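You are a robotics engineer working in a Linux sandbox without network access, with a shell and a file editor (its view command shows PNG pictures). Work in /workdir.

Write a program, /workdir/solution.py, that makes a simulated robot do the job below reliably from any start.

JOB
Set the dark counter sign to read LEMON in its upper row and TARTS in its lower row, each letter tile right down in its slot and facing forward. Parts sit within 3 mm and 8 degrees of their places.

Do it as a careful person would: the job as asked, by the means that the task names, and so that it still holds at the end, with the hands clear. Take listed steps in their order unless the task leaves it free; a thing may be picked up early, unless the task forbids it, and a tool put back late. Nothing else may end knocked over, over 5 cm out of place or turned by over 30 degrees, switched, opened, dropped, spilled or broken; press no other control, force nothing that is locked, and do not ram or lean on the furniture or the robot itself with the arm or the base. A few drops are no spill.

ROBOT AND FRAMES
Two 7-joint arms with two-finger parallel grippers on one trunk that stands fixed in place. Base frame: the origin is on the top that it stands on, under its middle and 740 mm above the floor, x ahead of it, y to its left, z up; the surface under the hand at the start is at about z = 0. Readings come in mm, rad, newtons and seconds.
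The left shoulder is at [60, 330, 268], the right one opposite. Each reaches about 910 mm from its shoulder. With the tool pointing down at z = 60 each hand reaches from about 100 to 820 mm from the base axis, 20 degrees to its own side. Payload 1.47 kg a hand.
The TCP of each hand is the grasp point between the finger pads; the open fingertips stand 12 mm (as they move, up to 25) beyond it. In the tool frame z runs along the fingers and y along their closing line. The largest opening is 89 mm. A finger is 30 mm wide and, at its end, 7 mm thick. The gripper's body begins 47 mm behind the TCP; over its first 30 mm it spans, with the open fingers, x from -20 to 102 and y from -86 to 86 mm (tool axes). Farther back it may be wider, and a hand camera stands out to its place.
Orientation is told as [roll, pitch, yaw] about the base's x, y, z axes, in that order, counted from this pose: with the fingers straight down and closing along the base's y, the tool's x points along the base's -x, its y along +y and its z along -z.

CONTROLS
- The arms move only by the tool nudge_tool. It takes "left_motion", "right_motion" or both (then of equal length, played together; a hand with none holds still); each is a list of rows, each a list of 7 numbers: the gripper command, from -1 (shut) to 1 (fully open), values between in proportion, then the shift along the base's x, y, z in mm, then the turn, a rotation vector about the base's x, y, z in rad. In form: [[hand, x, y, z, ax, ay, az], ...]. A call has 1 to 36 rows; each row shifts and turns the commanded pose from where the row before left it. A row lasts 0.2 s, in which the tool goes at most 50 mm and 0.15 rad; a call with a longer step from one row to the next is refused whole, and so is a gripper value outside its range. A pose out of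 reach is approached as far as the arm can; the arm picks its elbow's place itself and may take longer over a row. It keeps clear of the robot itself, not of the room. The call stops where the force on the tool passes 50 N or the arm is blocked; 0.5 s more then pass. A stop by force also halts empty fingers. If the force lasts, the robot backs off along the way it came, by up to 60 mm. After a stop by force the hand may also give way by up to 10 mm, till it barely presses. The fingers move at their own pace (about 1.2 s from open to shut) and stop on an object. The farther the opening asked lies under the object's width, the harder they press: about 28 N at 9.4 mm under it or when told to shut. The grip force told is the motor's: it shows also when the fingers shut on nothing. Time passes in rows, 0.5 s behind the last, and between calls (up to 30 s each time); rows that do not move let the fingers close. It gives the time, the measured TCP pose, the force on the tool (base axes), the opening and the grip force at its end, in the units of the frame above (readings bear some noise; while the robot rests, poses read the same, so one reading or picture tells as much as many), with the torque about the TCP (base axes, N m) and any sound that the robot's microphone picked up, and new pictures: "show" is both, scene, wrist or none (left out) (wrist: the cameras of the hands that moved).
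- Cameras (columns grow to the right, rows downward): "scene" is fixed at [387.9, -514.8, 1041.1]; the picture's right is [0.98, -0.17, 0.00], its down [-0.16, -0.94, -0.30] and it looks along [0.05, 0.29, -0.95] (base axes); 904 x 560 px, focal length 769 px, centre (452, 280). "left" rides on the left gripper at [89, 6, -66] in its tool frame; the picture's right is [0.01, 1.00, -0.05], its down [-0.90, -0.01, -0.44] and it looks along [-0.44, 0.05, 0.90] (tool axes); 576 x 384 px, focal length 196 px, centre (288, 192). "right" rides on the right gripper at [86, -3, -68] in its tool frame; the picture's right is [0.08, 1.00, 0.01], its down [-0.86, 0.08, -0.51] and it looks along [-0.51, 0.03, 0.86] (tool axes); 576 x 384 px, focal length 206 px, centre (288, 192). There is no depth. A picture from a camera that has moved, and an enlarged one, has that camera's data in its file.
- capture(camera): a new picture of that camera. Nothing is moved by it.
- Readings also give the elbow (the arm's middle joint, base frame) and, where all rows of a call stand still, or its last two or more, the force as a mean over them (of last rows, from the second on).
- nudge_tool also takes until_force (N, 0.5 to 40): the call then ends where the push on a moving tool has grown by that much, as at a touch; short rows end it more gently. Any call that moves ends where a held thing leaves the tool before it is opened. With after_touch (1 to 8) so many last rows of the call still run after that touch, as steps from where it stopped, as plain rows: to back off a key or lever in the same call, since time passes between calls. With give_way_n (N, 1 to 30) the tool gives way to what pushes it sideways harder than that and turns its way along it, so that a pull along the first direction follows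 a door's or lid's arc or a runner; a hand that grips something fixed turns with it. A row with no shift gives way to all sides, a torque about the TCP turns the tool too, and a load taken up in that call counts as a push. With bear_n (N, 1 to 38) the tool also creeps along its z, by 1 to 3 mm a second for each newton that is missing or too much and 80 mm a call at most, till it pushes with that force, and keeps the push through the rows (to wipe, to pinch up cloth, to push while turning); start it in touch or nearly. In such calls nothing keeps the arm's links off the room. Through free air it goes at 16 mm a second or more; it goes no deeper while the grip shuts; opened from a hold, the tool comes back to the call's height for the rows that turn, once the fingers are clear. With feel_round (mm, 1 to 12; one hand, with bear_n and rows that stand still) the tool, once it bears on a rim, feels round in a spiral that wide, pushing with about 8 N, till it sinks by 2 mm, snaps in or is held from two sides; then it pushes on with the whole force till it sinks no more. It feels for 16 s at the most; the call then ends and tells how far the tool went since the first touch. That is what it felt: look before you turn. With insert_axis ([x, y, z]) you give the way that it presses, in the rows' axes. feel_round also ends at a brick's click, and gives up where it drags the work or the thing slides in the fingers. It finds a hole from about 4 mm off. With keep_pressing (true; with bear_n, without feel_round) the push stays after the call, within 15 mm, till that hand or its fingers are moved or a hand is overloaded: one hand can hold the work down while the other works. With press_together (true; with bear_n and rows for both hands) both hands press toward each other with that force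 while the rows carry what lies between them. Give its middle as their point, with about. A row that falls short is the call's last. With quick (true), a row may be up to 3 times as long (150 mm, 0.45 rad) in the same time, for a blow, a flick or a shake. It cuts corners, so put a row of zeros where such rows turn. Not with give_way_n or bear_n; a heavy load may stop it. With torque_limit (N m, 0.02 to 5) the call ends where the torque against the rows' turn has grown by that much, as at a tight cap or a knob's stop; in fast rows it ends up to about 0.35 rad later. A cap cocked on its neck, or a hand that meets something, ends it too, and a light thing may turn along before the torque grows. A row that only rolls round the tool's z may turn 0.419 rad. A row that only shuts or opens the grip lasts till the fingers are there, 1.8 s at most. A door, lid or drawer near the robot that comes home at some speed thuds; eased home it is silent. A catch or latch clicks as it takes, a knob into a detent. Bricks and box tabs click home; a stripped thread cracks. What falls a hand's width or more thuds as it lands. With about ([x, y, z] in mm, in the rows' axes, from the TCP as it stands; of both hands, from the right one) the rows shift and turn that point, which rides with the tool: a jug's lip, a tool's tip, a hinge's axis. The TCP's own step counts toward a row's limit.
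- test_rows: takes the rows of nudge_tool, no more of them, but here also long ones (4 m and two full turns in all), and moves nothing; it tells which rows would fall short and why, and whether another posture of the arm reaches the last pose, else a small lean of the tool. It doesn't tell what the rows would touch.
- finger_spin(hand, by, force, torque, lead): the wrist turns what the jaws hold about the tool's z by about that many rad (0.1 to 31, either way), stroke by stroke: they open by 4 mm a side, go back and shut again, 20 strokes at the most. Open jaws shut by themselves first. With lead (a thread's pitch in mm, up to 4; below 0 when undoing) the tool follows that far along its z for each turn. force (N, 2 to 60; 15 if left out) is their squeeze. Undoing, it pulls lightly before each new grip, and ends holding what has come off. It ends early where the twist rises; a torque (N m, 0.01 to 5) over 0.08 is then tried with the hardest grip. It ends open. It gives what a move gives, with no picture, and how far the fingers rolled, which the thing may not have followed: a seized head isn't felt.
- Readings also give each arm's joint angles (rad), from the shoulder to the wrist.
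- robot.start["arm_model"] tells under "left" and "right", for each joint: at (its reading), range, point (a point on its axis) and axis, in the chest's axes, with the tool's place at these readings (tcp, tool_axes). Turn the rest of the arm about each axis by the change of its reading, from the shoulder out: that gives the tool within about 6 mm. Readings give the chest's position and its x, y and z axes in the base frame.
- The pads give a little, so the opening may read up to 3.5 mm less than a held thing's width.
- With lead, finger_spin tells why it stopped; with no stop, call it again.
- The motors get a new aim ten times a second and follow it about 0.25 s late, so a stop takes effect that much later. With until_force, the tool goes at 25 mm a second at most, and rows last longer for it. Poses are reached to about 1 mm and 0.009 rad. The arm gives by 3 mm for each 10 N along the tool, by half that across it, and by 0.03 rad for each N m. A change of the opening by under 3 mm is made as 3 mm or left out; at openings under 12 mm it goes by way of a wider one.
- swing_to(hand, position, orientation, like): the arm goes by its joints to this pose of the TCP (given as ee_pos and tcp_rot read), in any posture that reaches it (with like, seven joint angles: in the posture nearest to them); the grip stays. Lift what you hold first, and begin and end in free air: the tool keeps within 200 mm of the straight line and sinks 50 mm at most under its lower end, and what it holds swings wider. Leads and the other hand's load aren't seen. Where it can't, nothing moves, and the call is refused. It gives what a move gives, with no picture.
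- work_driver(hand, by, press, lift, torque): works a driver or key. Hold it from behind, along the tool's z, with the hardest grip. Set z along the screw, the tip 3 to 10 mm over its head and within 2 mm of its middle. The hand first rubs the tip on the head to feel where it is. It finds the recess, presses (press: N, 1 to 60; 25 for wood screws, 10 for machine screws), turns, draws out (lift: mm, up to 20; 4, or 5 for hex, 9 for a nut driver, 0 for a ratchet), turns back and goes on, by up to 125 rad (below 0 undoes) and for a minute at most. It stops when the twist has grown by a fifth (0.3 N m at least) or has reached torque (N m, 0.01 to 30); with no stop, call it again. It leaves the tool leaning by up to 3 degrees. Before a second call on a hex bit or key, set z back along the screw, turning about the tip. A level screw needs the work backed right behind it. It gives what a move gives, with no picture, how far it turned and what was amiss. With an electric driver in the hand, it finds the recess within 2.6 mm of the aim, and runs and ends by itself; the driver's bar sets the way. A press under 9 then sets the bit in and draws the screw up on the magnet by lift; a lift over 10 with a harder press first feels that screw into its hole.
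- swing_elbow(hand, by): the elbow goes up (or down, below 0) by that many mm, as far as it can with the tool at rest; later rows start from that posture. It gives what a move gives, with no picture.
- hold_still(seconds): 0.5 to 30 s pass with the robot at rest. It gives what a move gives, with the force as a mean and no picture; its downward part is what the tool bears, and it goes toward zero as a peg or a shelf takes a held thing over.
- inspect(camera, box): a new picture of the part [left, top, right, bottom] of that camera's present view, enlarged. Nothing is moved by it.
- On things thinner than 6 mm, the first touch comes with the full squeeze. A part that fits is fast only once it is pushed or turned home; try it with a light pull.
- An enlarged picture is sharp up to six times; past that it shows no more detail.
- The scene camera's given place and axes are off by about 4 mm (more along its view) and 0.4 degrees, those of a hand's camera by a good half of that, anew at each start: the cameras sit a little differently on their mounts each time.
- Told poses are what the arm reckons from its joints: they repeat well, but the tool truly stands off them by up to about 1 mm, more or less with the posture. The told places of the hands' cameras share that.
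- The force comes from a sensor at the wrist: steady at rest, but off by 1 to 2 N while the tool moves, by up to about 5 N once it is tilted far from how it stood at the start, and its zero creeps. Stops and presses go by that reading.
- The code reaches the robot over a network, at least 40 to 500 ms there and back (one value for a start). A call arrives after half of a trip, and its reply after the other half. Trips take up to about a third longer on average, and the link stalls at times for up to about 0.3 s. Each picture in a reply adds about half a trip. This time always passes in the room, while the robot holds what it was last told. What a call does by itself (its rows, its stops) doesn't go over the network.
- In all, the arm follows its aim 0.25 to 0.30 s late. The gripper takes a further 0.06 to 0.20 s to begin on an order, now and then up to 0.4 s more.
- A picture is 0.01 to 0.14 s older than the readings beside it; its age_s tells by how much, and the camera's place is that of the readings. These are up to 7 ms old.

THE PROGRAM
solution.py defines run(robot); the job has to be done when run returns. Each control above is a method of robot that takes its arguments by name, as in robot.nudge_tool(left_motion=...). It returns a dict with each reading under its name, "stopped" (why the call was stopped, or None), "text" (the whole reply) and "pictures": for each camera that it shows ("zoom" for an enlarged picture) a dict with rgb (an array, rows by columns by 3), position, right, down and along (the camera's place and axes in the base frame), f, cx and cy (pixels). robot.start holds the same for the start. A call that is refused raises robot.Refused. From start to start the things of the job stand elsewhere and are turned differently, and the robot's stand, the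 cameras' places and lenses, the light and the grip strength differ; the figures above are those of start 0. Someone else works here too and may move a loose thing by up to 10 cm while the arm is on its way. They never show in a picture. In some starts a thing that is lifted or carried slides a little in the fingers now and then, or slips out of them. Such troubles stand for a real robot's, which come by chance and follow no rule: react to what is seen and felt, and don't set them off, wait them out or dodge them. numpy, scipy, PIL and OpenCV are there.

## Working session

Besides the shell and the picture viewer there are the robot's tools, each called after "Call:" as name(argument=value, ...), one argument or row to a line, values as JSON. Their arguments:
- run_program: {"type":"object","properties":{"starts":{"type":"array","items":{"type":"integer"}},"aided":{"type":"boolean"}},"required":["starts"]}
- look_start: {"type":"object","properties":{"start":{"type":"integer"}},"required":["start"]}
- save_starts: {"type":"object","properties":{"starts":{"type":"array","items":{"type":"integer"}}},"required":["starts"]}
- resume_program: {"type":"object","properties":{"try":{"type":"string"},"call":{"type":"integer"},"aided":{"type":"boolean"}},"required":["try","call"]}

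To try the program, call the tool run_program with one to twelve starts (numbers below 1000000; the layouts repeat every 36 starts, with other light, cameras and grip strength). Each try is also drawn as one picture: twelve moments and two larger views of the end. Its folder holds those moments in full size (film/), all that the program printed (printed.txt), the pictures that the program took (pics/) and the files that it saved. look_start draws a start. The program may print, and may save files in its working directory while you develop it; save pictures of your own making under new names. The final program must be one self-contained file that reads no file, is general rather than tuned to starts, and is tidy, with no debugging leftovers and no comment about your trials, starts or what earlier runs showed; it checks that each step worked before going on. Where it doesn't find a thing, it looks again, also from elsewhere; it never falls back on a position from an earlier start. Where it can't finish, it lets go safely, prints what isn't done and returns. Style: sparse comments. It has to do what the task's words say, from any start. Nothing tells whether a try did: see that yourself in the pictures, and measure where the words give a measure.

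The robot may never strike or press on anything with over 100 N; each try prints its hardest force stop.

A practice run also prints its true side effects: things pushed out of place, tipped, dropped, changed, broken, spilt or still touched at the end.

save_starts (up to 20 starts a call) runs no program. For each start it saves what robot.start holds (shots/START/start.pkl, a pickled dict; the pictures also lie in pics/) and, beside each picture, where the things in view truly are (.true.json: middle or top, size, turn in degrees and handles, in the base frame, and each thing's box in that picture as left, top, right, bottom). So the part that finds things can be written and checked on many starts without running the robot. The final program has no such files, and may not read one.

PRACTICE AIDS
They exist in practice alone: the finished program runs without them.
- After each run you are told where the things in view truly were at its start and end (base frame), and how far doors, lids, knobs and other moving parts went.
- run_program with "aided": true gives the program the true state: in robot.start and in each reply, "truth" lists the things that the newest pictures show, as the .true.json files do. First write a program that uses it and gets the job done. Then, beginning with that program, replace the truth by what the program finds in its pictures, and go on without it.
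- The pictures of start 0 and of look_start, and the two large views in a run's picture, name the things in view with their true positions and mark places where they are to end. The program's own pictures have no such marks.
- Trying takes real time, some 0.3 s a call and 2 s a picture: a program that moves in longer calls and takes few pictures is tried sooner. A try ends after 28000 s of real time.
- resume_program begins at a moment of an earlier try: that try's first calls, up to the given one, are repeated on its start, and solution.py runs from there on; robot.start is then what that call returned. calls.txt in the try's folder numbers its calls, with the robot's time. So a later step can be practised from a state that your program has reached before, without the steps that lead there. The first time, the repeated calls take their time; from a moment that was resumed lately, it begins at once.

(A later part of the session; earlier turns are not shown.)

```bash
cd /workdir && cat src/g_scene.py
```

```text
# ---------------------------------------------------------------- finding the things

CELL = 4.0
TALL = 205.0


def evidence(views, points, solids=()):
    """Shares of the materials on the sight lines through the points; one good sight of the counter counts fully."""
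    total = sum(sample(v.materials, v.project(points)) * v.worth(points, solids)[:, None] for v in views)
    seen = total[:, SEEN] + 0.003
    return np.c_[ramp(total[:, COUNTER] / np.minimum(seen, 1.5), 0.1, 0.6), total[:, PALE:SEEN] / seen[:, None]]


def best_views(views, points, solids, count):
    worth = [v.worth(points, solids).mean() for v in views]
    return [views[k] for k in np.argsort(worth)[::-1][:count] if worth[k] > 0.1 * max(worth)]


def skin(centre, half, spacing):
    """Points spread over a box's faces, and the area (along the normal) that each stands for."""
    counts = np.maximum(np.rint(2 * half / spacing), 1)
    points, areas = [], []
    for k in range(3):
        part = grid(*[(-1, 1) if i == k else (2 * np.arange(n) + 1) / n - 1 for i, n in enumerate(counts)])
        points.append(centre + part * half)
        areas.append(np.tile(np.eye(3)[k] * 4 * half.prod() / half[k] / len(part), (len(part), 1)))
    return np.vstack(points), np.vstack(areas)


class Silhouettes:
    """Rates poses of a tile near a point by how they cover what is pale there and is not yet explained."""
    PARTS = (skin(np.zeros(3), TILE_HALF, 7.0), skin((TANG_HALF[2] - TILE_FOOT) * Z, TANG_HALF, 7.0))
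    OFFSETS = np.linspace(-66, 66, 67)

    def __init__(self, views, point, scene):
        self.point, self.scene, self.patches = point, scene, []
        for view in views:
            sight = frame(view.eye, Rotation.align_vectors([point - view.eye], [Z])[0].as_matrix())
            reach = norm(point - view.eye)
            gains = scene.tile_gains(view, apply(sight, grid(self.OFFSETS, self.OFFSETS, [reach])[:, [1, 0, 2]]))
            self.patches.append((sight, reach, gains.reshape(2, len(self.OFFSETS), -1)))

    def rate(self, poses):
        gained, covered = 0, 0
        for sight, reach, gains in self.patches:
            local = inverse(sight) @ poses
            for (points, areas), gain in zip(self.PARTS, gains):
                spots = apply(local, points * self.scene.scale)
                pixels = (reach * spots[..., :2] / spots[..., 2:] - self.OFFSETS[0]) / np.diff(self.OFFSETS)[0]
                shown = np.abs(local[:, 2, :3] @ areas.T)
                said = sample(gain, pixels)
                gained, covered = gained + np.sum(shown * said, 1), covered + np.sum(shown * (0.2 + 0.8 * (said != 0)), 1)
        return gained, gained / covered

    def climb(self, poses, free, random):
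        for size in np.geomspace(1, 0.08, 8):
            best = poses[np.argsort(-self.rate(poses)[0])[:10]]
            steps = random.normal(size=(12, len(best), 6)) * free * size * (5, 5, 5, 0.3, 0.3, 0.3)
            turns = turn(steps[..., 3:].reshape(-1, 3)).reshape(12, -1, 3, 3)
            poses = np.vstack([best, *frame(best[:, :3, 3] + steps[..., :3], turns @ best[:, :3, :3])])
        gained, share = self.rate(poses)
        return gained.max(), share[gained.argmax()], poses[gained.argmax()]

    def guesses(self, random):
        """The best pose for each way of resting, and the best pose of any kind: (gain, share, pose), best first."""
        found = []
        yaws = turn(np.outer(np.linspace(0, 2 * np.pi, 240), Z))
        for axes, height in RESTS:
            places = self.point + random.normal(0, 6, (len(yaws), 3))
            places[:, 2] = self.scene.level + height * self.scene.scale
            found.append(self.climb(frame(places, yaws @ axes), np.array([1, 1, 0, 0, 0, 1]), random))
        if max(found, key=lambda f: f[0])[1] < 0.7:
            turns = Rotation.from_quat(random.normal(size=(900, 4))).as_matrix()
            gain, share, pose = self.climb(frame(self.point + random.normal(0, 4, (900, 3)), turns), 1, random)
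            found.append((0.85 * gain, share, pose))
        return sorted(found, key=lambda f: -f[0])


class Scene:
    def __init__(self):
        self.level, self.scale, self.measured = -5.0, 0.97, False
        self.counter = self.sign = self.card = None
        self.blocks, self.tiles, self.clutter, self.views, self.body = [], [], [], [], []
        self.random = np.random.default_rng(0)

    def racks(self):
        return [rack for rack in (self.sign, *self.blocks) if rack]

    def solids(self, *but):
        return [s for thing in (self.card, *self.racks(), *self.tiles) if thing and thing not in but
                for s in thing.solids()]

    def tall_solids(self):
        return (self.card.solids() if self.card else []) + self.clutter + self.counter.neighbours()

    def obstacles(self, *but):
        return self.solids(self.card, *but) + self.tall_solids()

    def bare(self, eye, points):
        """Whether nothing but the counter should be seen at these points of its plane."""
        if self.counter is None:
            return np.ones(len(points), bool)
        return (self.counter.inset(points) > 15) & ~hidden(eye, points, self.solids(), 8)

    def tile_in(self, seat):
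        return next((tile for tile in self.tiles if tile.seat == seat), None)

    def refit(self, thing, views, unknowns, reaches):
        others = self.solids(thing)
        return tally(fit(lambda: [Outline(view, thing, others) for view in views], unknowns, reaches))

    def refit_rack(self, rack, view):
        """Fits a rack and the tiles in it to one picture; whether it still stands about where it stood."""
        tiles = [tile for tile in self.tiles if tile.seat and tile.seat.rack is rack]
        others = {thing: self.solids(thing) for thing in (rack, *(tile for tile in tiles if not tile.proud))}
        before = shifted(rack.pose, (self.level - rack.pose[2, 3]) * Z)
        sliding, best = freedom(rack, (3, 3, 0.3, 0, 0, 0.03)), (0.55, before)

        def change(values=0.0):
            sliding.change(values)
            for tile in tiles:
                tile.reseat()

        for aside, coarse in ((0, ()), (0, (14, 10, 7)), (-9, (7,)), (9, (7,))):
            rack.pose = before @ frame(aside * X)
            change()
            outlines = fit(lambda: [Outline(view, thing, rest) for thing, rest in others.items()],
                           [Unknown(sliding.doubts, change)], (*coarse, 5, 3, 2, 1.2, 0.8))
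            if tally(outlines)[1] > 20:
                hits = np.concatenate([o.hits() for o in outlines])
                lengthwise = np.concatenate([np.abs(unit(o.extents)[:, 0]) > 0.9 for o in outlines])
                match = min((hits[part].sum() + 1) / (part.sum() + 1) for part in (lengthwise, ~lengthwise))
                moved = ramp(norm((rack.pose - before)[:3, 3]), 3, 7)
                best = max(best, (match - 0.17 * moved, rack.pose), key=lambda fitted: fitted[0])
            if best[0] > 0.8:
                break
        rack.pose = best[1]
        change()
        DEBUG.append(("rack", round(best[0], 2), tally(outlines)[1], (rack.pose - before)[:3, 3].round(1), round(57.3 * angle_between(rack.pose, before), 1)))
        return best[1] is not before

    def newcomers(self, view, point):
        """Area in square mm near the point where the counter was bare and now is not."""
        spots = grid(*[np.arange(-100, 101, CELL)] * 2, [0])
        around = norm(spots) < 100
        spots += (point[0], point[1], self.level)
        sight = sample(view.materials, view.project(spots))
        covered = around & (sight[:, SEEN] > 0.99) & (sight[:, PALE:SEEN].sum(1) > 0.7) & self.bare(view.eye, spots)
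        covered &= ~hidden(view.eye, spots, self.clutter + self.body, 15) & (evidence(self.views, spots)[:, COUNTER] > 0.9)
        return ndimage.binary_opening(covered.reshape(51, 51)).sum() * CELL ** 2

    def cells(self):
        """A grid over the counter, and where in it the counter was not seen."""
        xs, ys = (np.arange(low, high, CELL) for low, high in zip(self.counter.low, self.counter.high))
        cells = apply(self.counter.pose, grid(xs, ys, [self.level]))
        taken = evidence(self.views, cells + 10 * Z)[:, COUNTER] < 0.6
        return cells.reshape(len(xs), len(ys), 3), taken.reshape(len(xs), len(ys))

    def find_stands(self):
        """Finds the card, the sign and the blocks."""
        self.sign, self.card, self.blocks, self.tiles = None, None, [], []
        cells, taken = self.cells()
        near, layers = ndimage.binary_dilation(taken, iterations=6), {}

        def layer(height):
            if height not in layers:
                layers[height] = np.tile(np.float32([1, 0, 0, 0]), taken.shape + (1,))
                layers[height][near] = evidence(self.views, cells[near] + height * Z)
            return layers[height]

        def find(thing):
            vacant = (distance_to(self.solids() + self.body, cells + 0.5 * Z) > 0) & (self.counter.inset(cells) > 20)
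            spots = np.argwhere((ndimage.distance_transform_edt(taken & vacant) > 22 / CELL)[::2, ::2]) * 2
            yaws = turn(np.outer(np.radians(np.arange(0, 360, 4)), Z))
            scores = np.zeros((len(yaws), len(spots)))
            for probe in thing.probes():
                shifts = np.rint((yaws @ probe[:3])[:, :2] * thing.scale / CELL).astype(int)
                at = np.clip(spots + shifts[:, None], 0, np.array(taken.shape) - 1)
                said = layer(round(probe[2] * thing.scale)) @ probe[3:]
                scores += np.where(vacant, said, np.minimum(said, 0))[at[..., 0], at[..., 1]]
            if not scores.size or scores.max() < 0.85:
                return None
            yaw, spot = np.unravel_index(scores.argmax(), scores.shape)
            thing.score = scores.max()
            return self._settle(thing, frame(cells[tuple(spots[spot])], self.counter.pose[:3, :3] @ yaws[yaw]))

        self.card = find(Card())
        self.sign = find(Rack(self.scale, len(WORDS[0])))
        while len(self.blocks) < 4 and (block := find(Rack(self.scale, 4))):
            self.blocks.append(block)

    def views_of(self, thing):
        """The best wide pictures of each half of the thing."""
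        points = thing.edges[::3, :3]
        halves = (apply(thing.pose, points[side * points[:, 0] > 0]) for side in (-1, 1))
        return list(dict.fromkeys(v for half in halves for v in best_views(self.views, half, self.solids(thing), 4)))

    def _settle(self, thing, rough):
        thing.pose, results = rough, []
        views = self.views_of(thing)
        for thing.pose, thing.scale in thing.variants(rough):
            unknowns = [freedom(thing, SLIDING)]
            if isinstance(thing, Card) or not self.measured:
                unknowns.append(resizing([thing], 0.05))
            match, _ = self.refit(thing, views, unknowns, (14, 10, 7, 5, 3, 2))
            results.append((match, thing.pose, thing.scale))
        match, thing.pose, thing.scale = max(results, key=lambda r: r[0])
        thing.matches = [r[0] for r in results]
        return thing if match > 0.3 else None

    def tile_gains(self, view, points):
        """What the view says for a further tile's body, and for its tang, on the sight lines through the points."""
        beyond = view.eye + (points - view.eye) * (view.eye[2] - self.level) / np.maximum(view.eye[2] - points[:, 2:], 1)
        counter, pale, wood, dark, seen = sample(view.materials, view.project(points)).T
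        new = ~hidden(view.eye, beyond, self.solids(*self.racks()), 1.5) & (self.counter.inset(beyond) > 10)
        on_wood = hidden(view.eye, beyond, self.solids(self.card, *self.tiles), 1.5)
        body = (pale + 0.3 * (seen - counter - pale - wood - dark)) * new - counter - 0.8 * (wood + dark)
        tang = (wood + dark + 0.3 * pale) * new * ~on_wood - counter - 0.5 * pale
        return np.float32([body, tang]) * ~hidden(view.eye, points + 25 * unit(view.eye - points), self.solids())

    def find_tiles(self):
        self.tiles = []
        crest = self.scale * grid(np.linspace(-12, 12, 5), [0], (17, 20))
        for seat in (seat for rack in self.racks() for seat in rack.seats()):
            free, pale, wood, dark = evidence(self.views, apply(seat.pose, crest), self.solids(*self.tiles)).mean(0)
            if pale > 2 * (wood + dark) and free < 0.7:
                self.tiles.append(Tile(seat.pose, self.scale, seat))
        cells, taken = self.cells()
        near = ndimage.binary_dilation(taken, iterations=4) & (self.counter.inset(cells) > 15)
        points = cells[near][:, None] + np.arange(5, 115, 6)[:, None] * Z
        free, pale, wood, dark = evidence(self.views, points.reshape(-1, 3)).T
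        filled = np.zeros(taken.shape + points.shape[1:2], np.float32)
        filled[near] = ((1 - free) * ramp(pale - 2 * (wood + dark), 0.3, 0.6)).reshape(len(points), -1)
        filled[near] *= distance_to(self.solids() + self.body, points) > 5
        likely = filled[near] > 0.2
        worth = np.array([view.worth(points[likely], self.solids()) for view in self.views])
        gains = np.array([self.tile_gains(view, points[likely])[0] for view in self.views])
        likely[likely] = np.sum(worth * gains, 0) > 0.3 * worth.sum(0) + 0.02
        filled[near] *= likely
        for _ in range(25):
            bulk = ndimage.gaussian_filter(filled, (2, 2, 1.3), mode="constant")[near]
            if bulk.max() < 0.08:
                break
            point = points[np.unravel_index(bulk.argmax(), bulk.shape)]
            tile = self.tile_at(point)
            if tile:
                self.tiles.append(tile)
            filled[near] *= (norm(points - point) > 22) & (distance_to(tile.solids() if tile else [], points) > 6)

    def tile_at(self, point, close_ups=()):
        """The loose tile that the pictures show near the point, if any."""
        views = best_views(self.views, point[None] + 15 * Z, self.solids(), 6 - len(close_ups)) + list(close_ups)
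        if len(views) < 2:
            return None
        guesses = Silhouettes(views, point, self).guesses(self.random)
        rated = []
        for gain, share, pose in guesses:
            tile = Tile(pose, self.scale)
            if share > 0.3 and gain > max(0.6 * guesses[0][0], 220 * len(views)):
                match, _ = self.refit(tile, close_ups or views, [tile.freedom()], (4, 3, 2, 1.2))
                if match + share > 0.95 and distance_to(self.solids(), tile.bounds(-4)).min() > 0:
                    rated.append((match + 0.5 * gain / guesses[0][0] + 0.05 * tile.pose[2, 2], tile))
        DEBUG.append((point, [(round(g), round(s, 2)) for g, s, _ in guesses], np.round([r[0] for r in rated], 2)))
        return max(rated, key=lambda r: r[0])[1] if rated else None

    def find_clutter(self):
        """Whatever is large and unknown, or was not seen, counts as tall; a glass jar shows by its lid."""
        cells, known = self.cells()[0][::2, ::2], self.solids() + self.body
        points = cells + np.array([0.5, 50, 165])[:, None, None, None] * Z
        total = sum(sample(v.materials, v.project(points)) * v.worth(points, known)[..., None] for v in self.views)
        seen, apart = total[..., SEEN], distance_to(known, points[0])
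        taken = total[..., COUNTER] < np.minimum(0.5 * seen, 1)
        lid = total[2, ..., WOOD] + total[2, ..., DARK] > 0.6 * seen[2] + 0.002
        lid &= ndimage.binary_dilation(taken[1] & (apart > 10), iterations=4)
        strange = np.where(seen[0] > 0.005, taken[0], apart > 70)
        strange = (strange | lid) & (self.counter.inset(cells) > 25) & (apart > 10)
        depth = 2 * CELL * ndimage.distance_transform_edt(strange)
        self.clutter = []
        while depth.max() > 26:
            radius, middle = max(depth.max(), 45) + 20, cells[np.unravel_index(depth.argmax(), depth.shape)]
            self.clutter.append(box(frame(middle), (-radius, -radius, 0), (radius, radius, TALL), radius))
            depth[norm(cells - middle) + depth < radius + 10] = 0


DEBUG = []
```

```bash
cd /workdir && cat src/h_look.py src/i_plan.py
```

```text
# ---------------------------------------------------------------- looking

NARROW = 23.5
CLEARLY = 3.0  # of a section's full rating of 4.7
SIGHT_WAYS = unit(np.array([(0, 0, 1), (0.7, 0, 1), (-0.7, 0, 1), (0, 0.7, 1), (0, -0.7, 1.0)]))


class Scout:
    """Moves the hands' cameras about and keeps the scene up to date."""

    def __init__(self, rig, scene):
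        self.rig, self.scene, self.known, self.alarms = rig, scene, [], []
        self.room_views = [rig.view(name, picture) for name, picture in rig.robot.start["pictures"].items()]
        scene.counter = Counter(self.room_views)

    def learn_room(self, views):
        self.room_views += views
        for camera in self.rig.cameras.values():
            camera.learn_grey(self.room_views, self.scene.counter)
        self.scene.counter = Counter(self.room_views)

    def forget(self):
        """Lifts both hands above anything that may stand on the counter, and takes all of it as unknown."""
        scene = self.scene
        for hand in HANDS:
            self.rig.rise(hand, TALL + 24)
        scene.tiles, scene.blocks, scene.sign, scene.card = [], [], None, None
        scene.clutter = [box(frame(), (-2000, -2000, -500), (2000, 2000, TALL))]

    def look_round(self):
        """Turns each hand on the spot, to be sure of the wall before the arms travel."""
        rig, views = self.rig, []
        self.forget()
        for hand in HANDS:
            try:
                rig.set_grip(hand, NARROW)
                way = -np.copysign(1.45, rig.joints(hand)[6])
                for _ in range(2):
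                    rig.go(hand, rig.joints(hand) + way * np.eye(7)[6], alone=True)
                    views.append(rig.photo(hand))
            except Trouble as trouble:
                print(f"The {hand} hand cannot look round: {trouble}")
        self.learn_room(views)

    def sweep(self, views, thorough):
        """Adds wide pictures until each spot within reach was seen from several sides."""
        rig, scene = self.rig, self.scene
        circle = turn(np.outer(np.arange(14) * np.pi / 7, Z)) @ (95, 0, 20)
        spots = np.vstack([grid(np.arange(-300, 1000, 45), np.arange(-1100, 1100, 45), [20]), circle,
                           *(circle + arm.shoulder * (1, 1, 0) for arm in rig.arms.values())])
        spots = spots[(scene.counter.inset(spots) > 40) & (norm(spots) < 900) & (distance_to(rig.body, spots) > 15)]

        def quality(eyes, seen):
            rays = eyes[:, None] - spots
            return ramp(unit(rays) @ SIGHT_WAYS.T, 0.75, 0.95) * (seen * np.minimum(1, 450 / norm(rays)) ** 2)[..., None]

        def gain(eyes, seen):
            return np.mean(np.exp(-have.sum(1)) - np.exp(-np.maximum(have, quality(eyes, seen)).sum(2)), 1)

        for _ in range(22):
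            have = quality(np.array([v.eye for v in views]), np.array([v.worth(spots) > 0 for v in views])).max(0)
            hand, gained = rig.seek_view(HANDS, rig.eyes_over(spots, 60, 320, 400, 500), spots, gain)
            if hand is None:
                break
            views.append(rig.photo(hand))
            if gained < (0.005 if thorough else 0.015):
                break
        return views

    def survey(self, thorough):
        """Maps the counter afresh; tiles that have not moved keep their letters."""
        rig, scene = self.rig, self.scene
        self.known = scene.tiles or self.known
        self.forget()
        if scene.measured:
            scene.views = self.sweep([rig.photo(hand) for hand in HANDS], thorough)
        else:
            scene.views = self.sweep([v for v in self.room_views if v.camera.name in HANDS], thorough)
            self.learn_room([v for v in scene.views if v not in self.room_views])
        scene.find_stands()
        if scene.sign and not scene.measured:
            self.calibrate()
            scene.find_stands()
        if scene.sign is None:
            raise Surprise("the sign is not to be seen")
        scene.find_tiles()
        scene.find_clutter()
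        for k, tile in enumerate(scene.tiles):
            tile.proud = tile.in_sign()
            for old in self.known:
                if old.in_sign() and tile.in_sign() and old.seat[1:] == tile.seat[1:]:
                    old.pose, old.views = tile.pose @ inverse(old.seat.pose) @ old.pose, []
                if old.same_place(tile.pose) and bool(old.seat) == bool(tile.seat):
                    scene.tiles[k], old.seat, old.looks = old, tile.seat, 0
                    if old.seat:
                        old.reseat()

    def view_sign(self, hands, way):
        """A close-up of the sign from about that direction, or None."""
        rig, sign = self.rig, self.scene.sign
        points = sign.bounds(1)[1::2]

        def gain(eyes, seen):
            rays = eyes - sign.pose[:3, 3]
            return np.exp(5 * (unit(rays) @ unit(way) - 1)) * np.minimum(1, 380 / norm(rays)) * seen.mean(1) ** 3

        hand, _ = rig.seek_view(hands, rig.eyes_over(points, 300, 300, 400), points, gain)
        return rig.close_up(hand, sign.bounds(15)) if hand else None

    def calibrate(self):
        """Measures the hand cameras' mounts, the counter's height and the set's size on the sign and the fingers."""
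        rig, scene, sign = self.rig, self.scene, self.scene.sign
        views, fingers = [], []
        for hand, first in zip(HANDS, (0.5, -0.5)):
            for heading, width in zip(first + np.array([0, 2.1, 4.2]), (80, 50, NARROW)):
                views.append(self.view_sign([hand], np.array([np.cos(heading), np.sin(heading), 1.9])))
                rig.set_grip(hand, width)
                tips = apply(rig.tool(hand), grid((-5, 25), (-width / 2 - 22, width / 2 + 22), (-15, 30)))
                fingers.append(Fingers(rig.close_up(hand, tips), rig.width(hand)))
        views = [view for view in views if view]
        for pair in fingers[2::3]:
            pair.align_camera()
        unknowns = [freedom(sign, (10, 10, 5, 0, 0, 0.2)), resizing([sign], 0.04),
                    *(mounting(rig.cameras[hand]) for hand in HANDS), *map(wobble, views)]

        def finger_outlines():
            return [Outline(pair.view, pair, behind_robot=False) for pair in fingers]

        fit(finger_outlines, unknowns, (2, 1.5, 1))
        outlines = fit(lambda: [Outline(v, sign, scene.solids(sign)) for v in views] + finger_outlines(), unknowns,
                       (6, 5, 4, 3, 2, 1.2, 0.8, 0.8))
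        matches = [o.hits().mean() for o in outlines if o.thing is sign]
        print("calibrated", np.round([o.hits().mean() for o in outlines], 2), sign.pose[:3, 3].round(1), round(sign.scale * 242, 1))
        if len(matches) < 3 or np.percentile(matches, 25) < 0.6:
            for hand in HANDS:
                rig.cameras[hand].error = np.zeros(6)
            self.room_views = [v for v in self.room_views if v.camera.name not in HANDS] + list(map(rig.photo, HANDS))
            raise Surprise("the pictures of the sign do not agree")
        scene.level, scene.scale, scene.measured = sign.pose[2, 3], sign.scale, True

    def legibility(self, faces, eyes, seen):
        """For each eye and face (tile, side), how well it could be read; seen holds the faces' corners."""
        rays = eyes[:, None] - np.array([tile.pose[:3, 3] for tile, _ in faces])
        slant = np.sum(unit(rays) * [side * tile.pose[:3, 1] for tile, side in faces], -1)
        whole = seen.reshape(len(eyes), len(faces), -1).all(2)
        return ramp(slant, 0.17, 0.45) * ramp(norm(rays), 650, 400) * ramp(unit(rays)[..., 2], 0.3, 0.55) * whole

    def read_tiles(self, enough, among=None):
        """Reads faces until enough() holds or no unread face can be seen."""
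        rig, scene = self.rig, self.scene
        for _ in range(25):
            faces = [(tile, side) for tile in scene.tiles if not tile.letter and tile.looks < 5 and tile in (among or [tile])
                     for side in ((-1,) if tile.back_known else (-1, 1)) if side * tile.pose[2, 1] > -0.5]
            if enough() or not faces:
                return
            points = np.vstack([tile.face(side, (-11, 11), (-15, 15), 1.0) for tile, side in faces])
            hand, _ = rig.seek_view(HANDS, rig.eyes_over(points, 260, 230, 380), points,
                                    lambda eyes, seen: np.sum(self.legibility(faces, eyes, seen) ** 2, 1))
            if hand is None:
                return
            eye = (rig.tool(hand) @ rig.cameras[hand].mount)[:3, 3]
            seen = rig.in_sight(hand, rig.tool(hand), points) & ~hidden(eye, points, rig.body + scene.solids())
            legible = self.legibility(faces, eye[None], seen)[0]
            for (tile, side), worth in zip(faces, legible):
                if worth > 0.6 * legible.max():
                    self.read_tile(tile, rig.close_up(hand, tile.bounds(14)))

    def read_tile(self, tile, view):
        scene = self.scene
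        tile.looks += 1
        tile.views = tile.views[-2:] + [view]
        match, count = self.fit_tile(tile, tile.views)
        if match < (0.55 if tile.seat else 0.8) and count > 25:
            scene.tiles.remove(tile)
            rival = scene.tile_at(tile.pose[:3, 3], tile.views)
            better = self.fit_tile(rival, tile.views)[0] if rival else 0
            print("rival", tile.pose[:3, 3].round(), round(match, 2), round(better, 2), count)
            if better > match + 0.05:
                tile.pose, tile.seat, tile.back_known, match = rival.pose, None, False, better
            if match > 0.45 or len(tile.views) < 2:
                scene.tiles.append(tile)
        side = int(np.sign((view.eye - tile.pose[:3, 3]) @ tile.pose[:3, 1]))
        if match > 0.5 and view.shows(tile.face(side, (-10, 0, 10), (-13, 0, 13), 1.0), scene.solids(tile)).all():
            letter = read_face(view, tile, side)
            if letter is not None:
                tile.pose = tile.pose @ FLIP if (side > 0) == bool(letter) else tile.pose
                tile.letter, tile.back_known = letter or None, True
        if tile.seat:
            tile.reseat()

    def fit_tile(self, tile, close_ups):
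        """Fits the tile to its pictures; gives the tally for the last close-up."""
        others = self.scene.solids(tile)
        if tile.seat:
            views, unknowns = close_ups[-1:], [freedom(tile, (1, 1, 0.5, 0.01, 0.01, 0.02))]
        else:
            views = best_views(self.scene.views, tile.bounds(0), others, 3) + close_ups
            unknowns = [tile.freedom(), *map(wobble, close_ups)]
        outlines = fit(lambda: [Outline(view, tile, others) for view in views], unknowns, (4, 3, 2, 1.2, 0.8))
        return tally([o for o in outlines if o.view is close_ups[-1]])

    def glance(self, hand, tile):
        """A picture of the tile's surroundings, which must hold nothing new."""
        middle = tile.pose[:3, 3]
        view = self.rig.close_up(hand, middle + grid((-80, 80), (-80, 80), (-middle[2], 0)))
        area = self.scene.newcomers(view, middle)
        if area:
            print("newcomer", area)
        if area > 250 and not any(norm(middle - place) < 20 for place in self.alarms):
            self.alarms.append(middle)
            raise Surprise("something new stands in the way")
        return view

    def confirm(self, tile, view):
        """Refines the tile's pose from a near picture, which must show it in its place unless that is hidden."""
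        scene, reaches = self.scene, (5, 3, 2, 1.2, 0.8)
        if tile.seat:
            self.confirm_rack(tile.seat.rack, view)
            unknown, reaches = freedom(tile, (0.4, 0.4, 0, 0.01, 0.01, 0.02)), reaches[2:]
        else:
            unknown = tile.freedom() if tile.lies_level() else freedom(tile, (1, 1, 1, 0.03, 0.03, 0.03))
        before = tile.pose
        match, count = scene.refit(tile, [view], [unknown], reaches)
        DEBUG.append(("tile", round(match, 2), count, (tile.pose - before)[:3, 3].round(1), round(57.3 * angle_between(tile.pose, before), 1)))
        if count > 12 and (match < 0.55 or norm((tile.pose - before)[:3, 3]) > (3 if tile.seat else 8)):
            tile.pose, tile.letter, tile.back_known, tile.views = before, None, False, []
            raise Surprise("a tile is not seen where it should be")
        if tile.seat or count <= 12:
            tile.pose = before

    def confirm_rack(self, rack, view):
        if not self.scene.refit_rack(rack, view):
            raise Surprise("a stand is not seen where it was")

    def see_grip(self, hand):
        """The held tile's pose between the fingers, or None if the picture does not show it clearly."""
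        rig, tile = self.rig, self.rig.held[hand]
        if abs(tile.pose[1, 2]) > 0.5:
            return None
        view = rig.close_up(hand, rig.carried(hand).bounds(18))
        rating, pose = Section(view, rig.tool(hand), tile, self.scene.solids()).find_held()
        DEBUG.append(("grip", round(rating, 2), (pose - tile.pose)[:3, 3].round(1), round(57.3 * angle_between(pose, tile.pose), 1)))
        if rating < CLEARLY:
            return None
        return pose if tile.offset(pose) > 1.5 else tile.pose

    def sits_home(self, hand, tile):
        """Whether the tile between the open fingers is seen to stand upright and right down in its slot."""
        view, tool = self.rig.close_up(hand, tile.bounds(30)), self.rig.tool(hand)
        if not self.scene.refit_rack(tile.seat.rack, view):
            return False
        tool = tool @ frame(Y * (inverse(tool) @ tile.pose)[:3, 3])
        section = Section(view, tool, tile.placed(inverse(tool) @ tile.pose), self.scene.solids(tile))
        rating, height, lean = section.find_seated()
        DEBUG.append(("sits", round(rating, 2), round(height, 1), round(57.3 * lean, 1)))
        return rating > CLEARLY and height < 1.8 and abs(lean) < 0.055


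# ---------------------------------------------------------------- choosing grasps

PLAY = 10.0  # how much wider than the tile the fingers open
LIFT = 18.0  # takes the tang out of its slot
STANDOFF = 3.0

# The tool's pose in the tile's frame, and the tile's width between the fingers.
Grasp = namedtuple("Grasp", "pose span")
# The tool's way from a grasp up to free air: the shifts at its bends, and the joints along it.
Lane = namedtuple("Lane", "bends joints cost")
# Where a tile is to go; seat is None on the open counter.
Goal = namedtuple("Goal", "pose seat cost")
Move = namedtuple("Move", "hand grasp lane goal cost")


def grasp_families(tile, cornered):
    """For each way of setting the fingers on the tile: (span, tool poses, their costs).

    A cornered tile may be taken by its very end, and off centre so that the closing fingers draw it out.
    """
    pad, families, upright = grid(np.arange(-14, 15, 2), [0], -np.arange(1, 36, 2)), [], tile.pose[2, 2] > 0.999
    asides = np.arange(-25, 26, 5) if cornered else (0, 9) if upright else (-15, -8, 0, 9, 15)
    places = grid(asides, np.arange(-14, 6.1, 1.0), (-3, 0, 3) if cornered and not tile.seat else [0])
    ways = [(Y, Z, Z, TILE_HALF, 0.0), (X, Z, Z, TILE_HALF, 0.3)] + [(Z, Y, X, TANG_HALF, 1.0)] * (not upright)
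    for (axis, up, aside, half, cost), sign, tilt in itertools.product(ways, (1, -1), np.radians(range(-165, 181, 15))):
        span, along = TILE_SPANS @ axis * tile.scale, turn(tilt * axis) @ -up
        tips = frame(places @ [aside, along, axis], np.c_[np.cross(sign * axis, along), sign * axis, along])
        covered = 4.0 * np.all(np.abs(apply(tips, pad)) < half * tile.scale, -1).sum(1)
        firm = covered > (25 if axis[2] else 50)
        costs = cost + 1.5 * ramp(covered, 650, 50) + ramp(covered, 130, 50) + 0.3 * abs(tilt * up[2]) + 0.01 * norm(places)
        tools = shifted(tips, -tip_reach(span) * along - axis * Z * TANG_HALF * tile.scale)
        families.append((span, tools[firm], (costs + 0.1 * np.abs(places[:, 2]))[firm]))
    return families


def pressing_poses(scale):
    """Poses of the shut hand with its lowest edge just over the middle of a tile's top, the upright ones first."""
    for tilt, axis, sign in itertools.product(np.radians((0, -20, 20, -40, 40, -60, 60)), (Y, X), (1, -1)):
        along = turn(tilt * axis) @ -Z
        axes = np.c_[np.cross(sign * axis, along), sign * axis, along]
        lowest = (np.clip(-100 * axes[2, 0], -15, 15), 0, tip_reach(0))
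        yield frame((TILE_HALF[2] * scale + STANDOFF) * Z - axes @ lowest, axes)


def along_bends(bends, step):
    ends = np.vstack([0 * Z, bends])
    return np.vstack([np.linspace(a, b, 2 + int(norm(b - a) / step))[1:] for a, b in zip(ends, ends[1:])])


class Planner:
    def __init__(self, rig, scene):
        self.rig, self.scene = rig, scene

    def finger_room(self, tools, widths, solids):
        """Least gap between the fingers, at these openings, and the solids or the counter."""
        balls = np.vstack([finger_balls(width) for width in widths])
        centres = apply(tools, balls[:, :3])
        return (np.minimum(distance_to(solids, centres), centres[..., 2] - self.scene.level) - balls[:, 3]).min(-1)

    def around(self, tile, pose):
        return [s for s in self.scene.obstacles(tile) + self.rig.body if distance_to([s], pose[:3, 3] + 50 * Z) < 149]

    def hand_costs(self, tools, span, solids, margin=1.6):
        """What speaks against the hand standing at each of these poses; infinite where it cannot."""
        lean = np.arccos(np.clip(-tools[0, 2, 2], -1, 1))
        if lean > 1.35:
            return np.full(len(tools), np.inf)
        room = self.finger_room(tools, (span, span + PLAY), solids)
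        return np.where(room > margin, lean ** 2 + 0.4 * ramp(room, 4, margin), np.inf)

    def ways_out(self, tile, pose, grasp):
        """Bends of the ways up from a grasp on which neither the fingers nor the tile meet anything."""
        work, there, solids = pose @ grasp.pose, tile.placed(pose), self.around(tile, pose)
        load = apply(pose, tile.edges[:, :3] * tile.scale)
        allowed = np.minimum(distance_to(solids, load), 2) - 0.1
        lowest = min(load[:, 2].min(), apply(work, self.rig.palm["left"][:, :3])[:, 2].min() - 25)
        back = -work[:3, 2]
        away = unit((work[:3, 3] - min((s[0][:3, 3] for s in self.rig.body), key=lambda p: norm(p - work[:3, 3]))) * (1, 1, 0))
        ways = [(LIFT, Z), (LIFT, back), (60, back), (LIFT, unit(Z + 0.5 * away)), (60, unit(Z + away))]
        ways += [(1.0, back)] * bool(pose[2, 2] < 0.99)
        for extra, (lift, way) in itertools.product((0, 70), ways):
            height = max(TRAVEL_FLOOR + 18 + extra - lowest, lift + 20)
            bends = np.array([lift * Z, lift * Z + way * (height - lift) / max(way[2], 0.5)])
            shifts = along_bends(bends, 6)
            if (np.all(distance_to(solids, load + shifts[:, None]) > allowed)
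                    and self.finger_room(shifted(work, shifts), [grasp.span], solids).min() > 1
                    and self.finger_room(shifted(work, shifts), [grasp.span + PLAY], solids + there.solids()).min() > 1):
                yield bends

    def lane(self, hand, tile, pose, grasp):
        """The best way for this arm to come to the grasp of a tile at that pose, or None."""
        rig, arm, work = self.rig, self.rig.arms[hand], pose @ grasp.pose
        solids, best = self.scene.obstacles(tile), None
        postures = arm.postures(work, (0, -0.35, 0.35, -0.8, 0.8))[1]
        if len(postures):
            postures = postures[rig.work_room(hand, postures, solids) > 0]
        for rank, bends in enumerate(self.ways_out(tile, pose, grasp) if len(postures) else ()):
            tools = shifted(work, np.vstack([0 * Z, along_bends(bends, 20)]))
            q, possible = rig.trace(hand, postures, np.broadcast_to(tools, (len(postures), *tools.shape)))
            room = rig.work_room(hand, q.reshape(-1, 7), solids).reshape(q.shape[:2]).min(1)
            top = rig.travel_room(hand, q[:, -1])
            costs = (0.05 * rank + 0.6 * ramp(room, 12, 0) + 1.5 * ramp(top, 0, -10) + ramp(arm.slack(q).min(1), 0.25, 0.05)
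                     + ramp(np.abs(np.diff(q, axis=1)).max((1, 2)), 0.15, 0.5) + 0.08 * rig.travel_cost(hand, q[:, -1]))
            costs[~possible | (room < 0) | (top < -10)] = np.inf
            k = costs.argmin()
            if costs[k] < (best.cost if best else np.inf):
                best = Lane(bends, q[k], costs[k])
                if top[k] > 0:
                    break
        return best

    def transfer(self, tile, goals, cornered=False):
        """The best single move of the tile to one of the goals, or None; grasps that failed on it count less."""
        solids, options = self.around(tile, tile.pose), []
        families = [(span, poses, costs + self.hand_costs(tile.pose @ poses, span, solids, 0.5 if cornered else 1.6))
                    for span, poses, costs in grasp_families(tile, cornered)]
        families = [(span, poses[keep], costs[keep]) for span, poses, costs in families if (keep := costs < np.inf).any()]
        for goal in goals:
            solids = self.around(tile, goal.pose)
            for span, poses, costs in families:
                costs = costs + self.hand_costs(goal.pose @ poses, span, solids)
                options.append((goal.cost + costs.min(), Grasp(poses[costs.argmin()], span), goal))
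        best, picks = Move(None, None, None, None, np.inf), {}
        for (cost, grasp, goal), hand in itertools.product(sorted(options, key=lambda o: o[0]), HANDS):
            cost += sum(0.2 + 0.6 * (angle_between(grasp.pose, tried.pose) < 0.4) for by, tried in tile.tries if by == hand)
            key = hand, grasp.pose.tobytes()
            if cost + 0.8 < best.cost:
                pick = picks[key] = picks[key] if key in picks else self.lane(hand, tile, tile.pose, grasp)
                place = pick and cost + pick.cost + 0.4 < best.cost and self.lane(hand, tile, goal.pose, grasp)
                if place and cost + pick.cost + place.cost < best.cost:
                    best = Move(hand, grasp, pick, goal, cost + pick.cost + place.cost)
        return best if best.hand else None

    def delivery(self, hand, goals):
        """The best (goal, lane) for the tile in this hand, or None."""
        tile = self.rig.held[hand]
        grasp, best, least = Grasp(inverse(tile.pose), tile.span(Y)), None, np.inf
        costs = [goal.cost + self.hand_costs((goal.pose @ grasp.pose)[None], grasp.span, self.around(tile, goal.pose), 1)[0]
                 for goal in goals]
        for k in np.argsort(costs):
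            lane = costs[k] + 0.4 < least and self.lane(hand, tile, goals[k].pose, grasp)
            if lane and costs[k] + lane.cost < least:
                best, least = (goals[k], lane), costs[k] + lane.cost
        return best

    def pressing(self, tile):
        """A move that brings shut fingers over the tile, or None."""
        for pose, hand in itertools.product(pressing_poses(tile.scale), HANDS):
            grasp = Grasp(pose, 0.0)
            failed = any(by == hand and np.allclose(tried.pose, pose) for by, tried in tile.tries)
            if not failed and (lane := self.lane(hand, tile, tile.pose, grasp)):
                return Move(hand, grasp, lane, None, lane.cost)
        return None

    def resting_places(self, tile, rests):
        """Goals on open parts of the counter that both arms reach well."""
        scene, shoulders = self.scene, np.array([arm.shoulder * (1, 1, 0) for arm in self.rig.arms.values()])
        spots = grid(np.arange(-200, 700, 25), np.arange(-600, 601, 25), [scene.level])
        low = distance_to(scene.obstacles(tile), spots + 10 * Z)
        tall = np.minimum(distance_to(scene.tall_solids() + self.rig.body, spots + 95 * Z), scene.counter.inset(spots))
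        spans = norm(spots[:, None] - shoulders)
        costs = (1.5 * ramp(low, 120, 50) + 1.5 * ramp(tall, 150, 70) + 3 * ramp(spans.max(1), 520, 750)
                 + ramp(spans.min(1), 320, 200) + 4 * ramp(spots[:, 0], 120, 0) + 0.1 * self.rig.random.random(len(spots)))
        costs[(low < 50) | (tall < 70)] = np.inf
        goals = []
        while len(goals) < 32 * len(rests) and costs.min() < np.inf:
            spot = spots[costs.argmin()]
            goals += [Goal(frame(spot + height * tile.scale * Z, turn(yaw * Z) @ axes), None, costs.min())
                      for yaw in np.arange(8) * np.pi / 4 for axes, height in rests]
            costs[norm(spots - spot) < 110] = np.inf
        return goals
```

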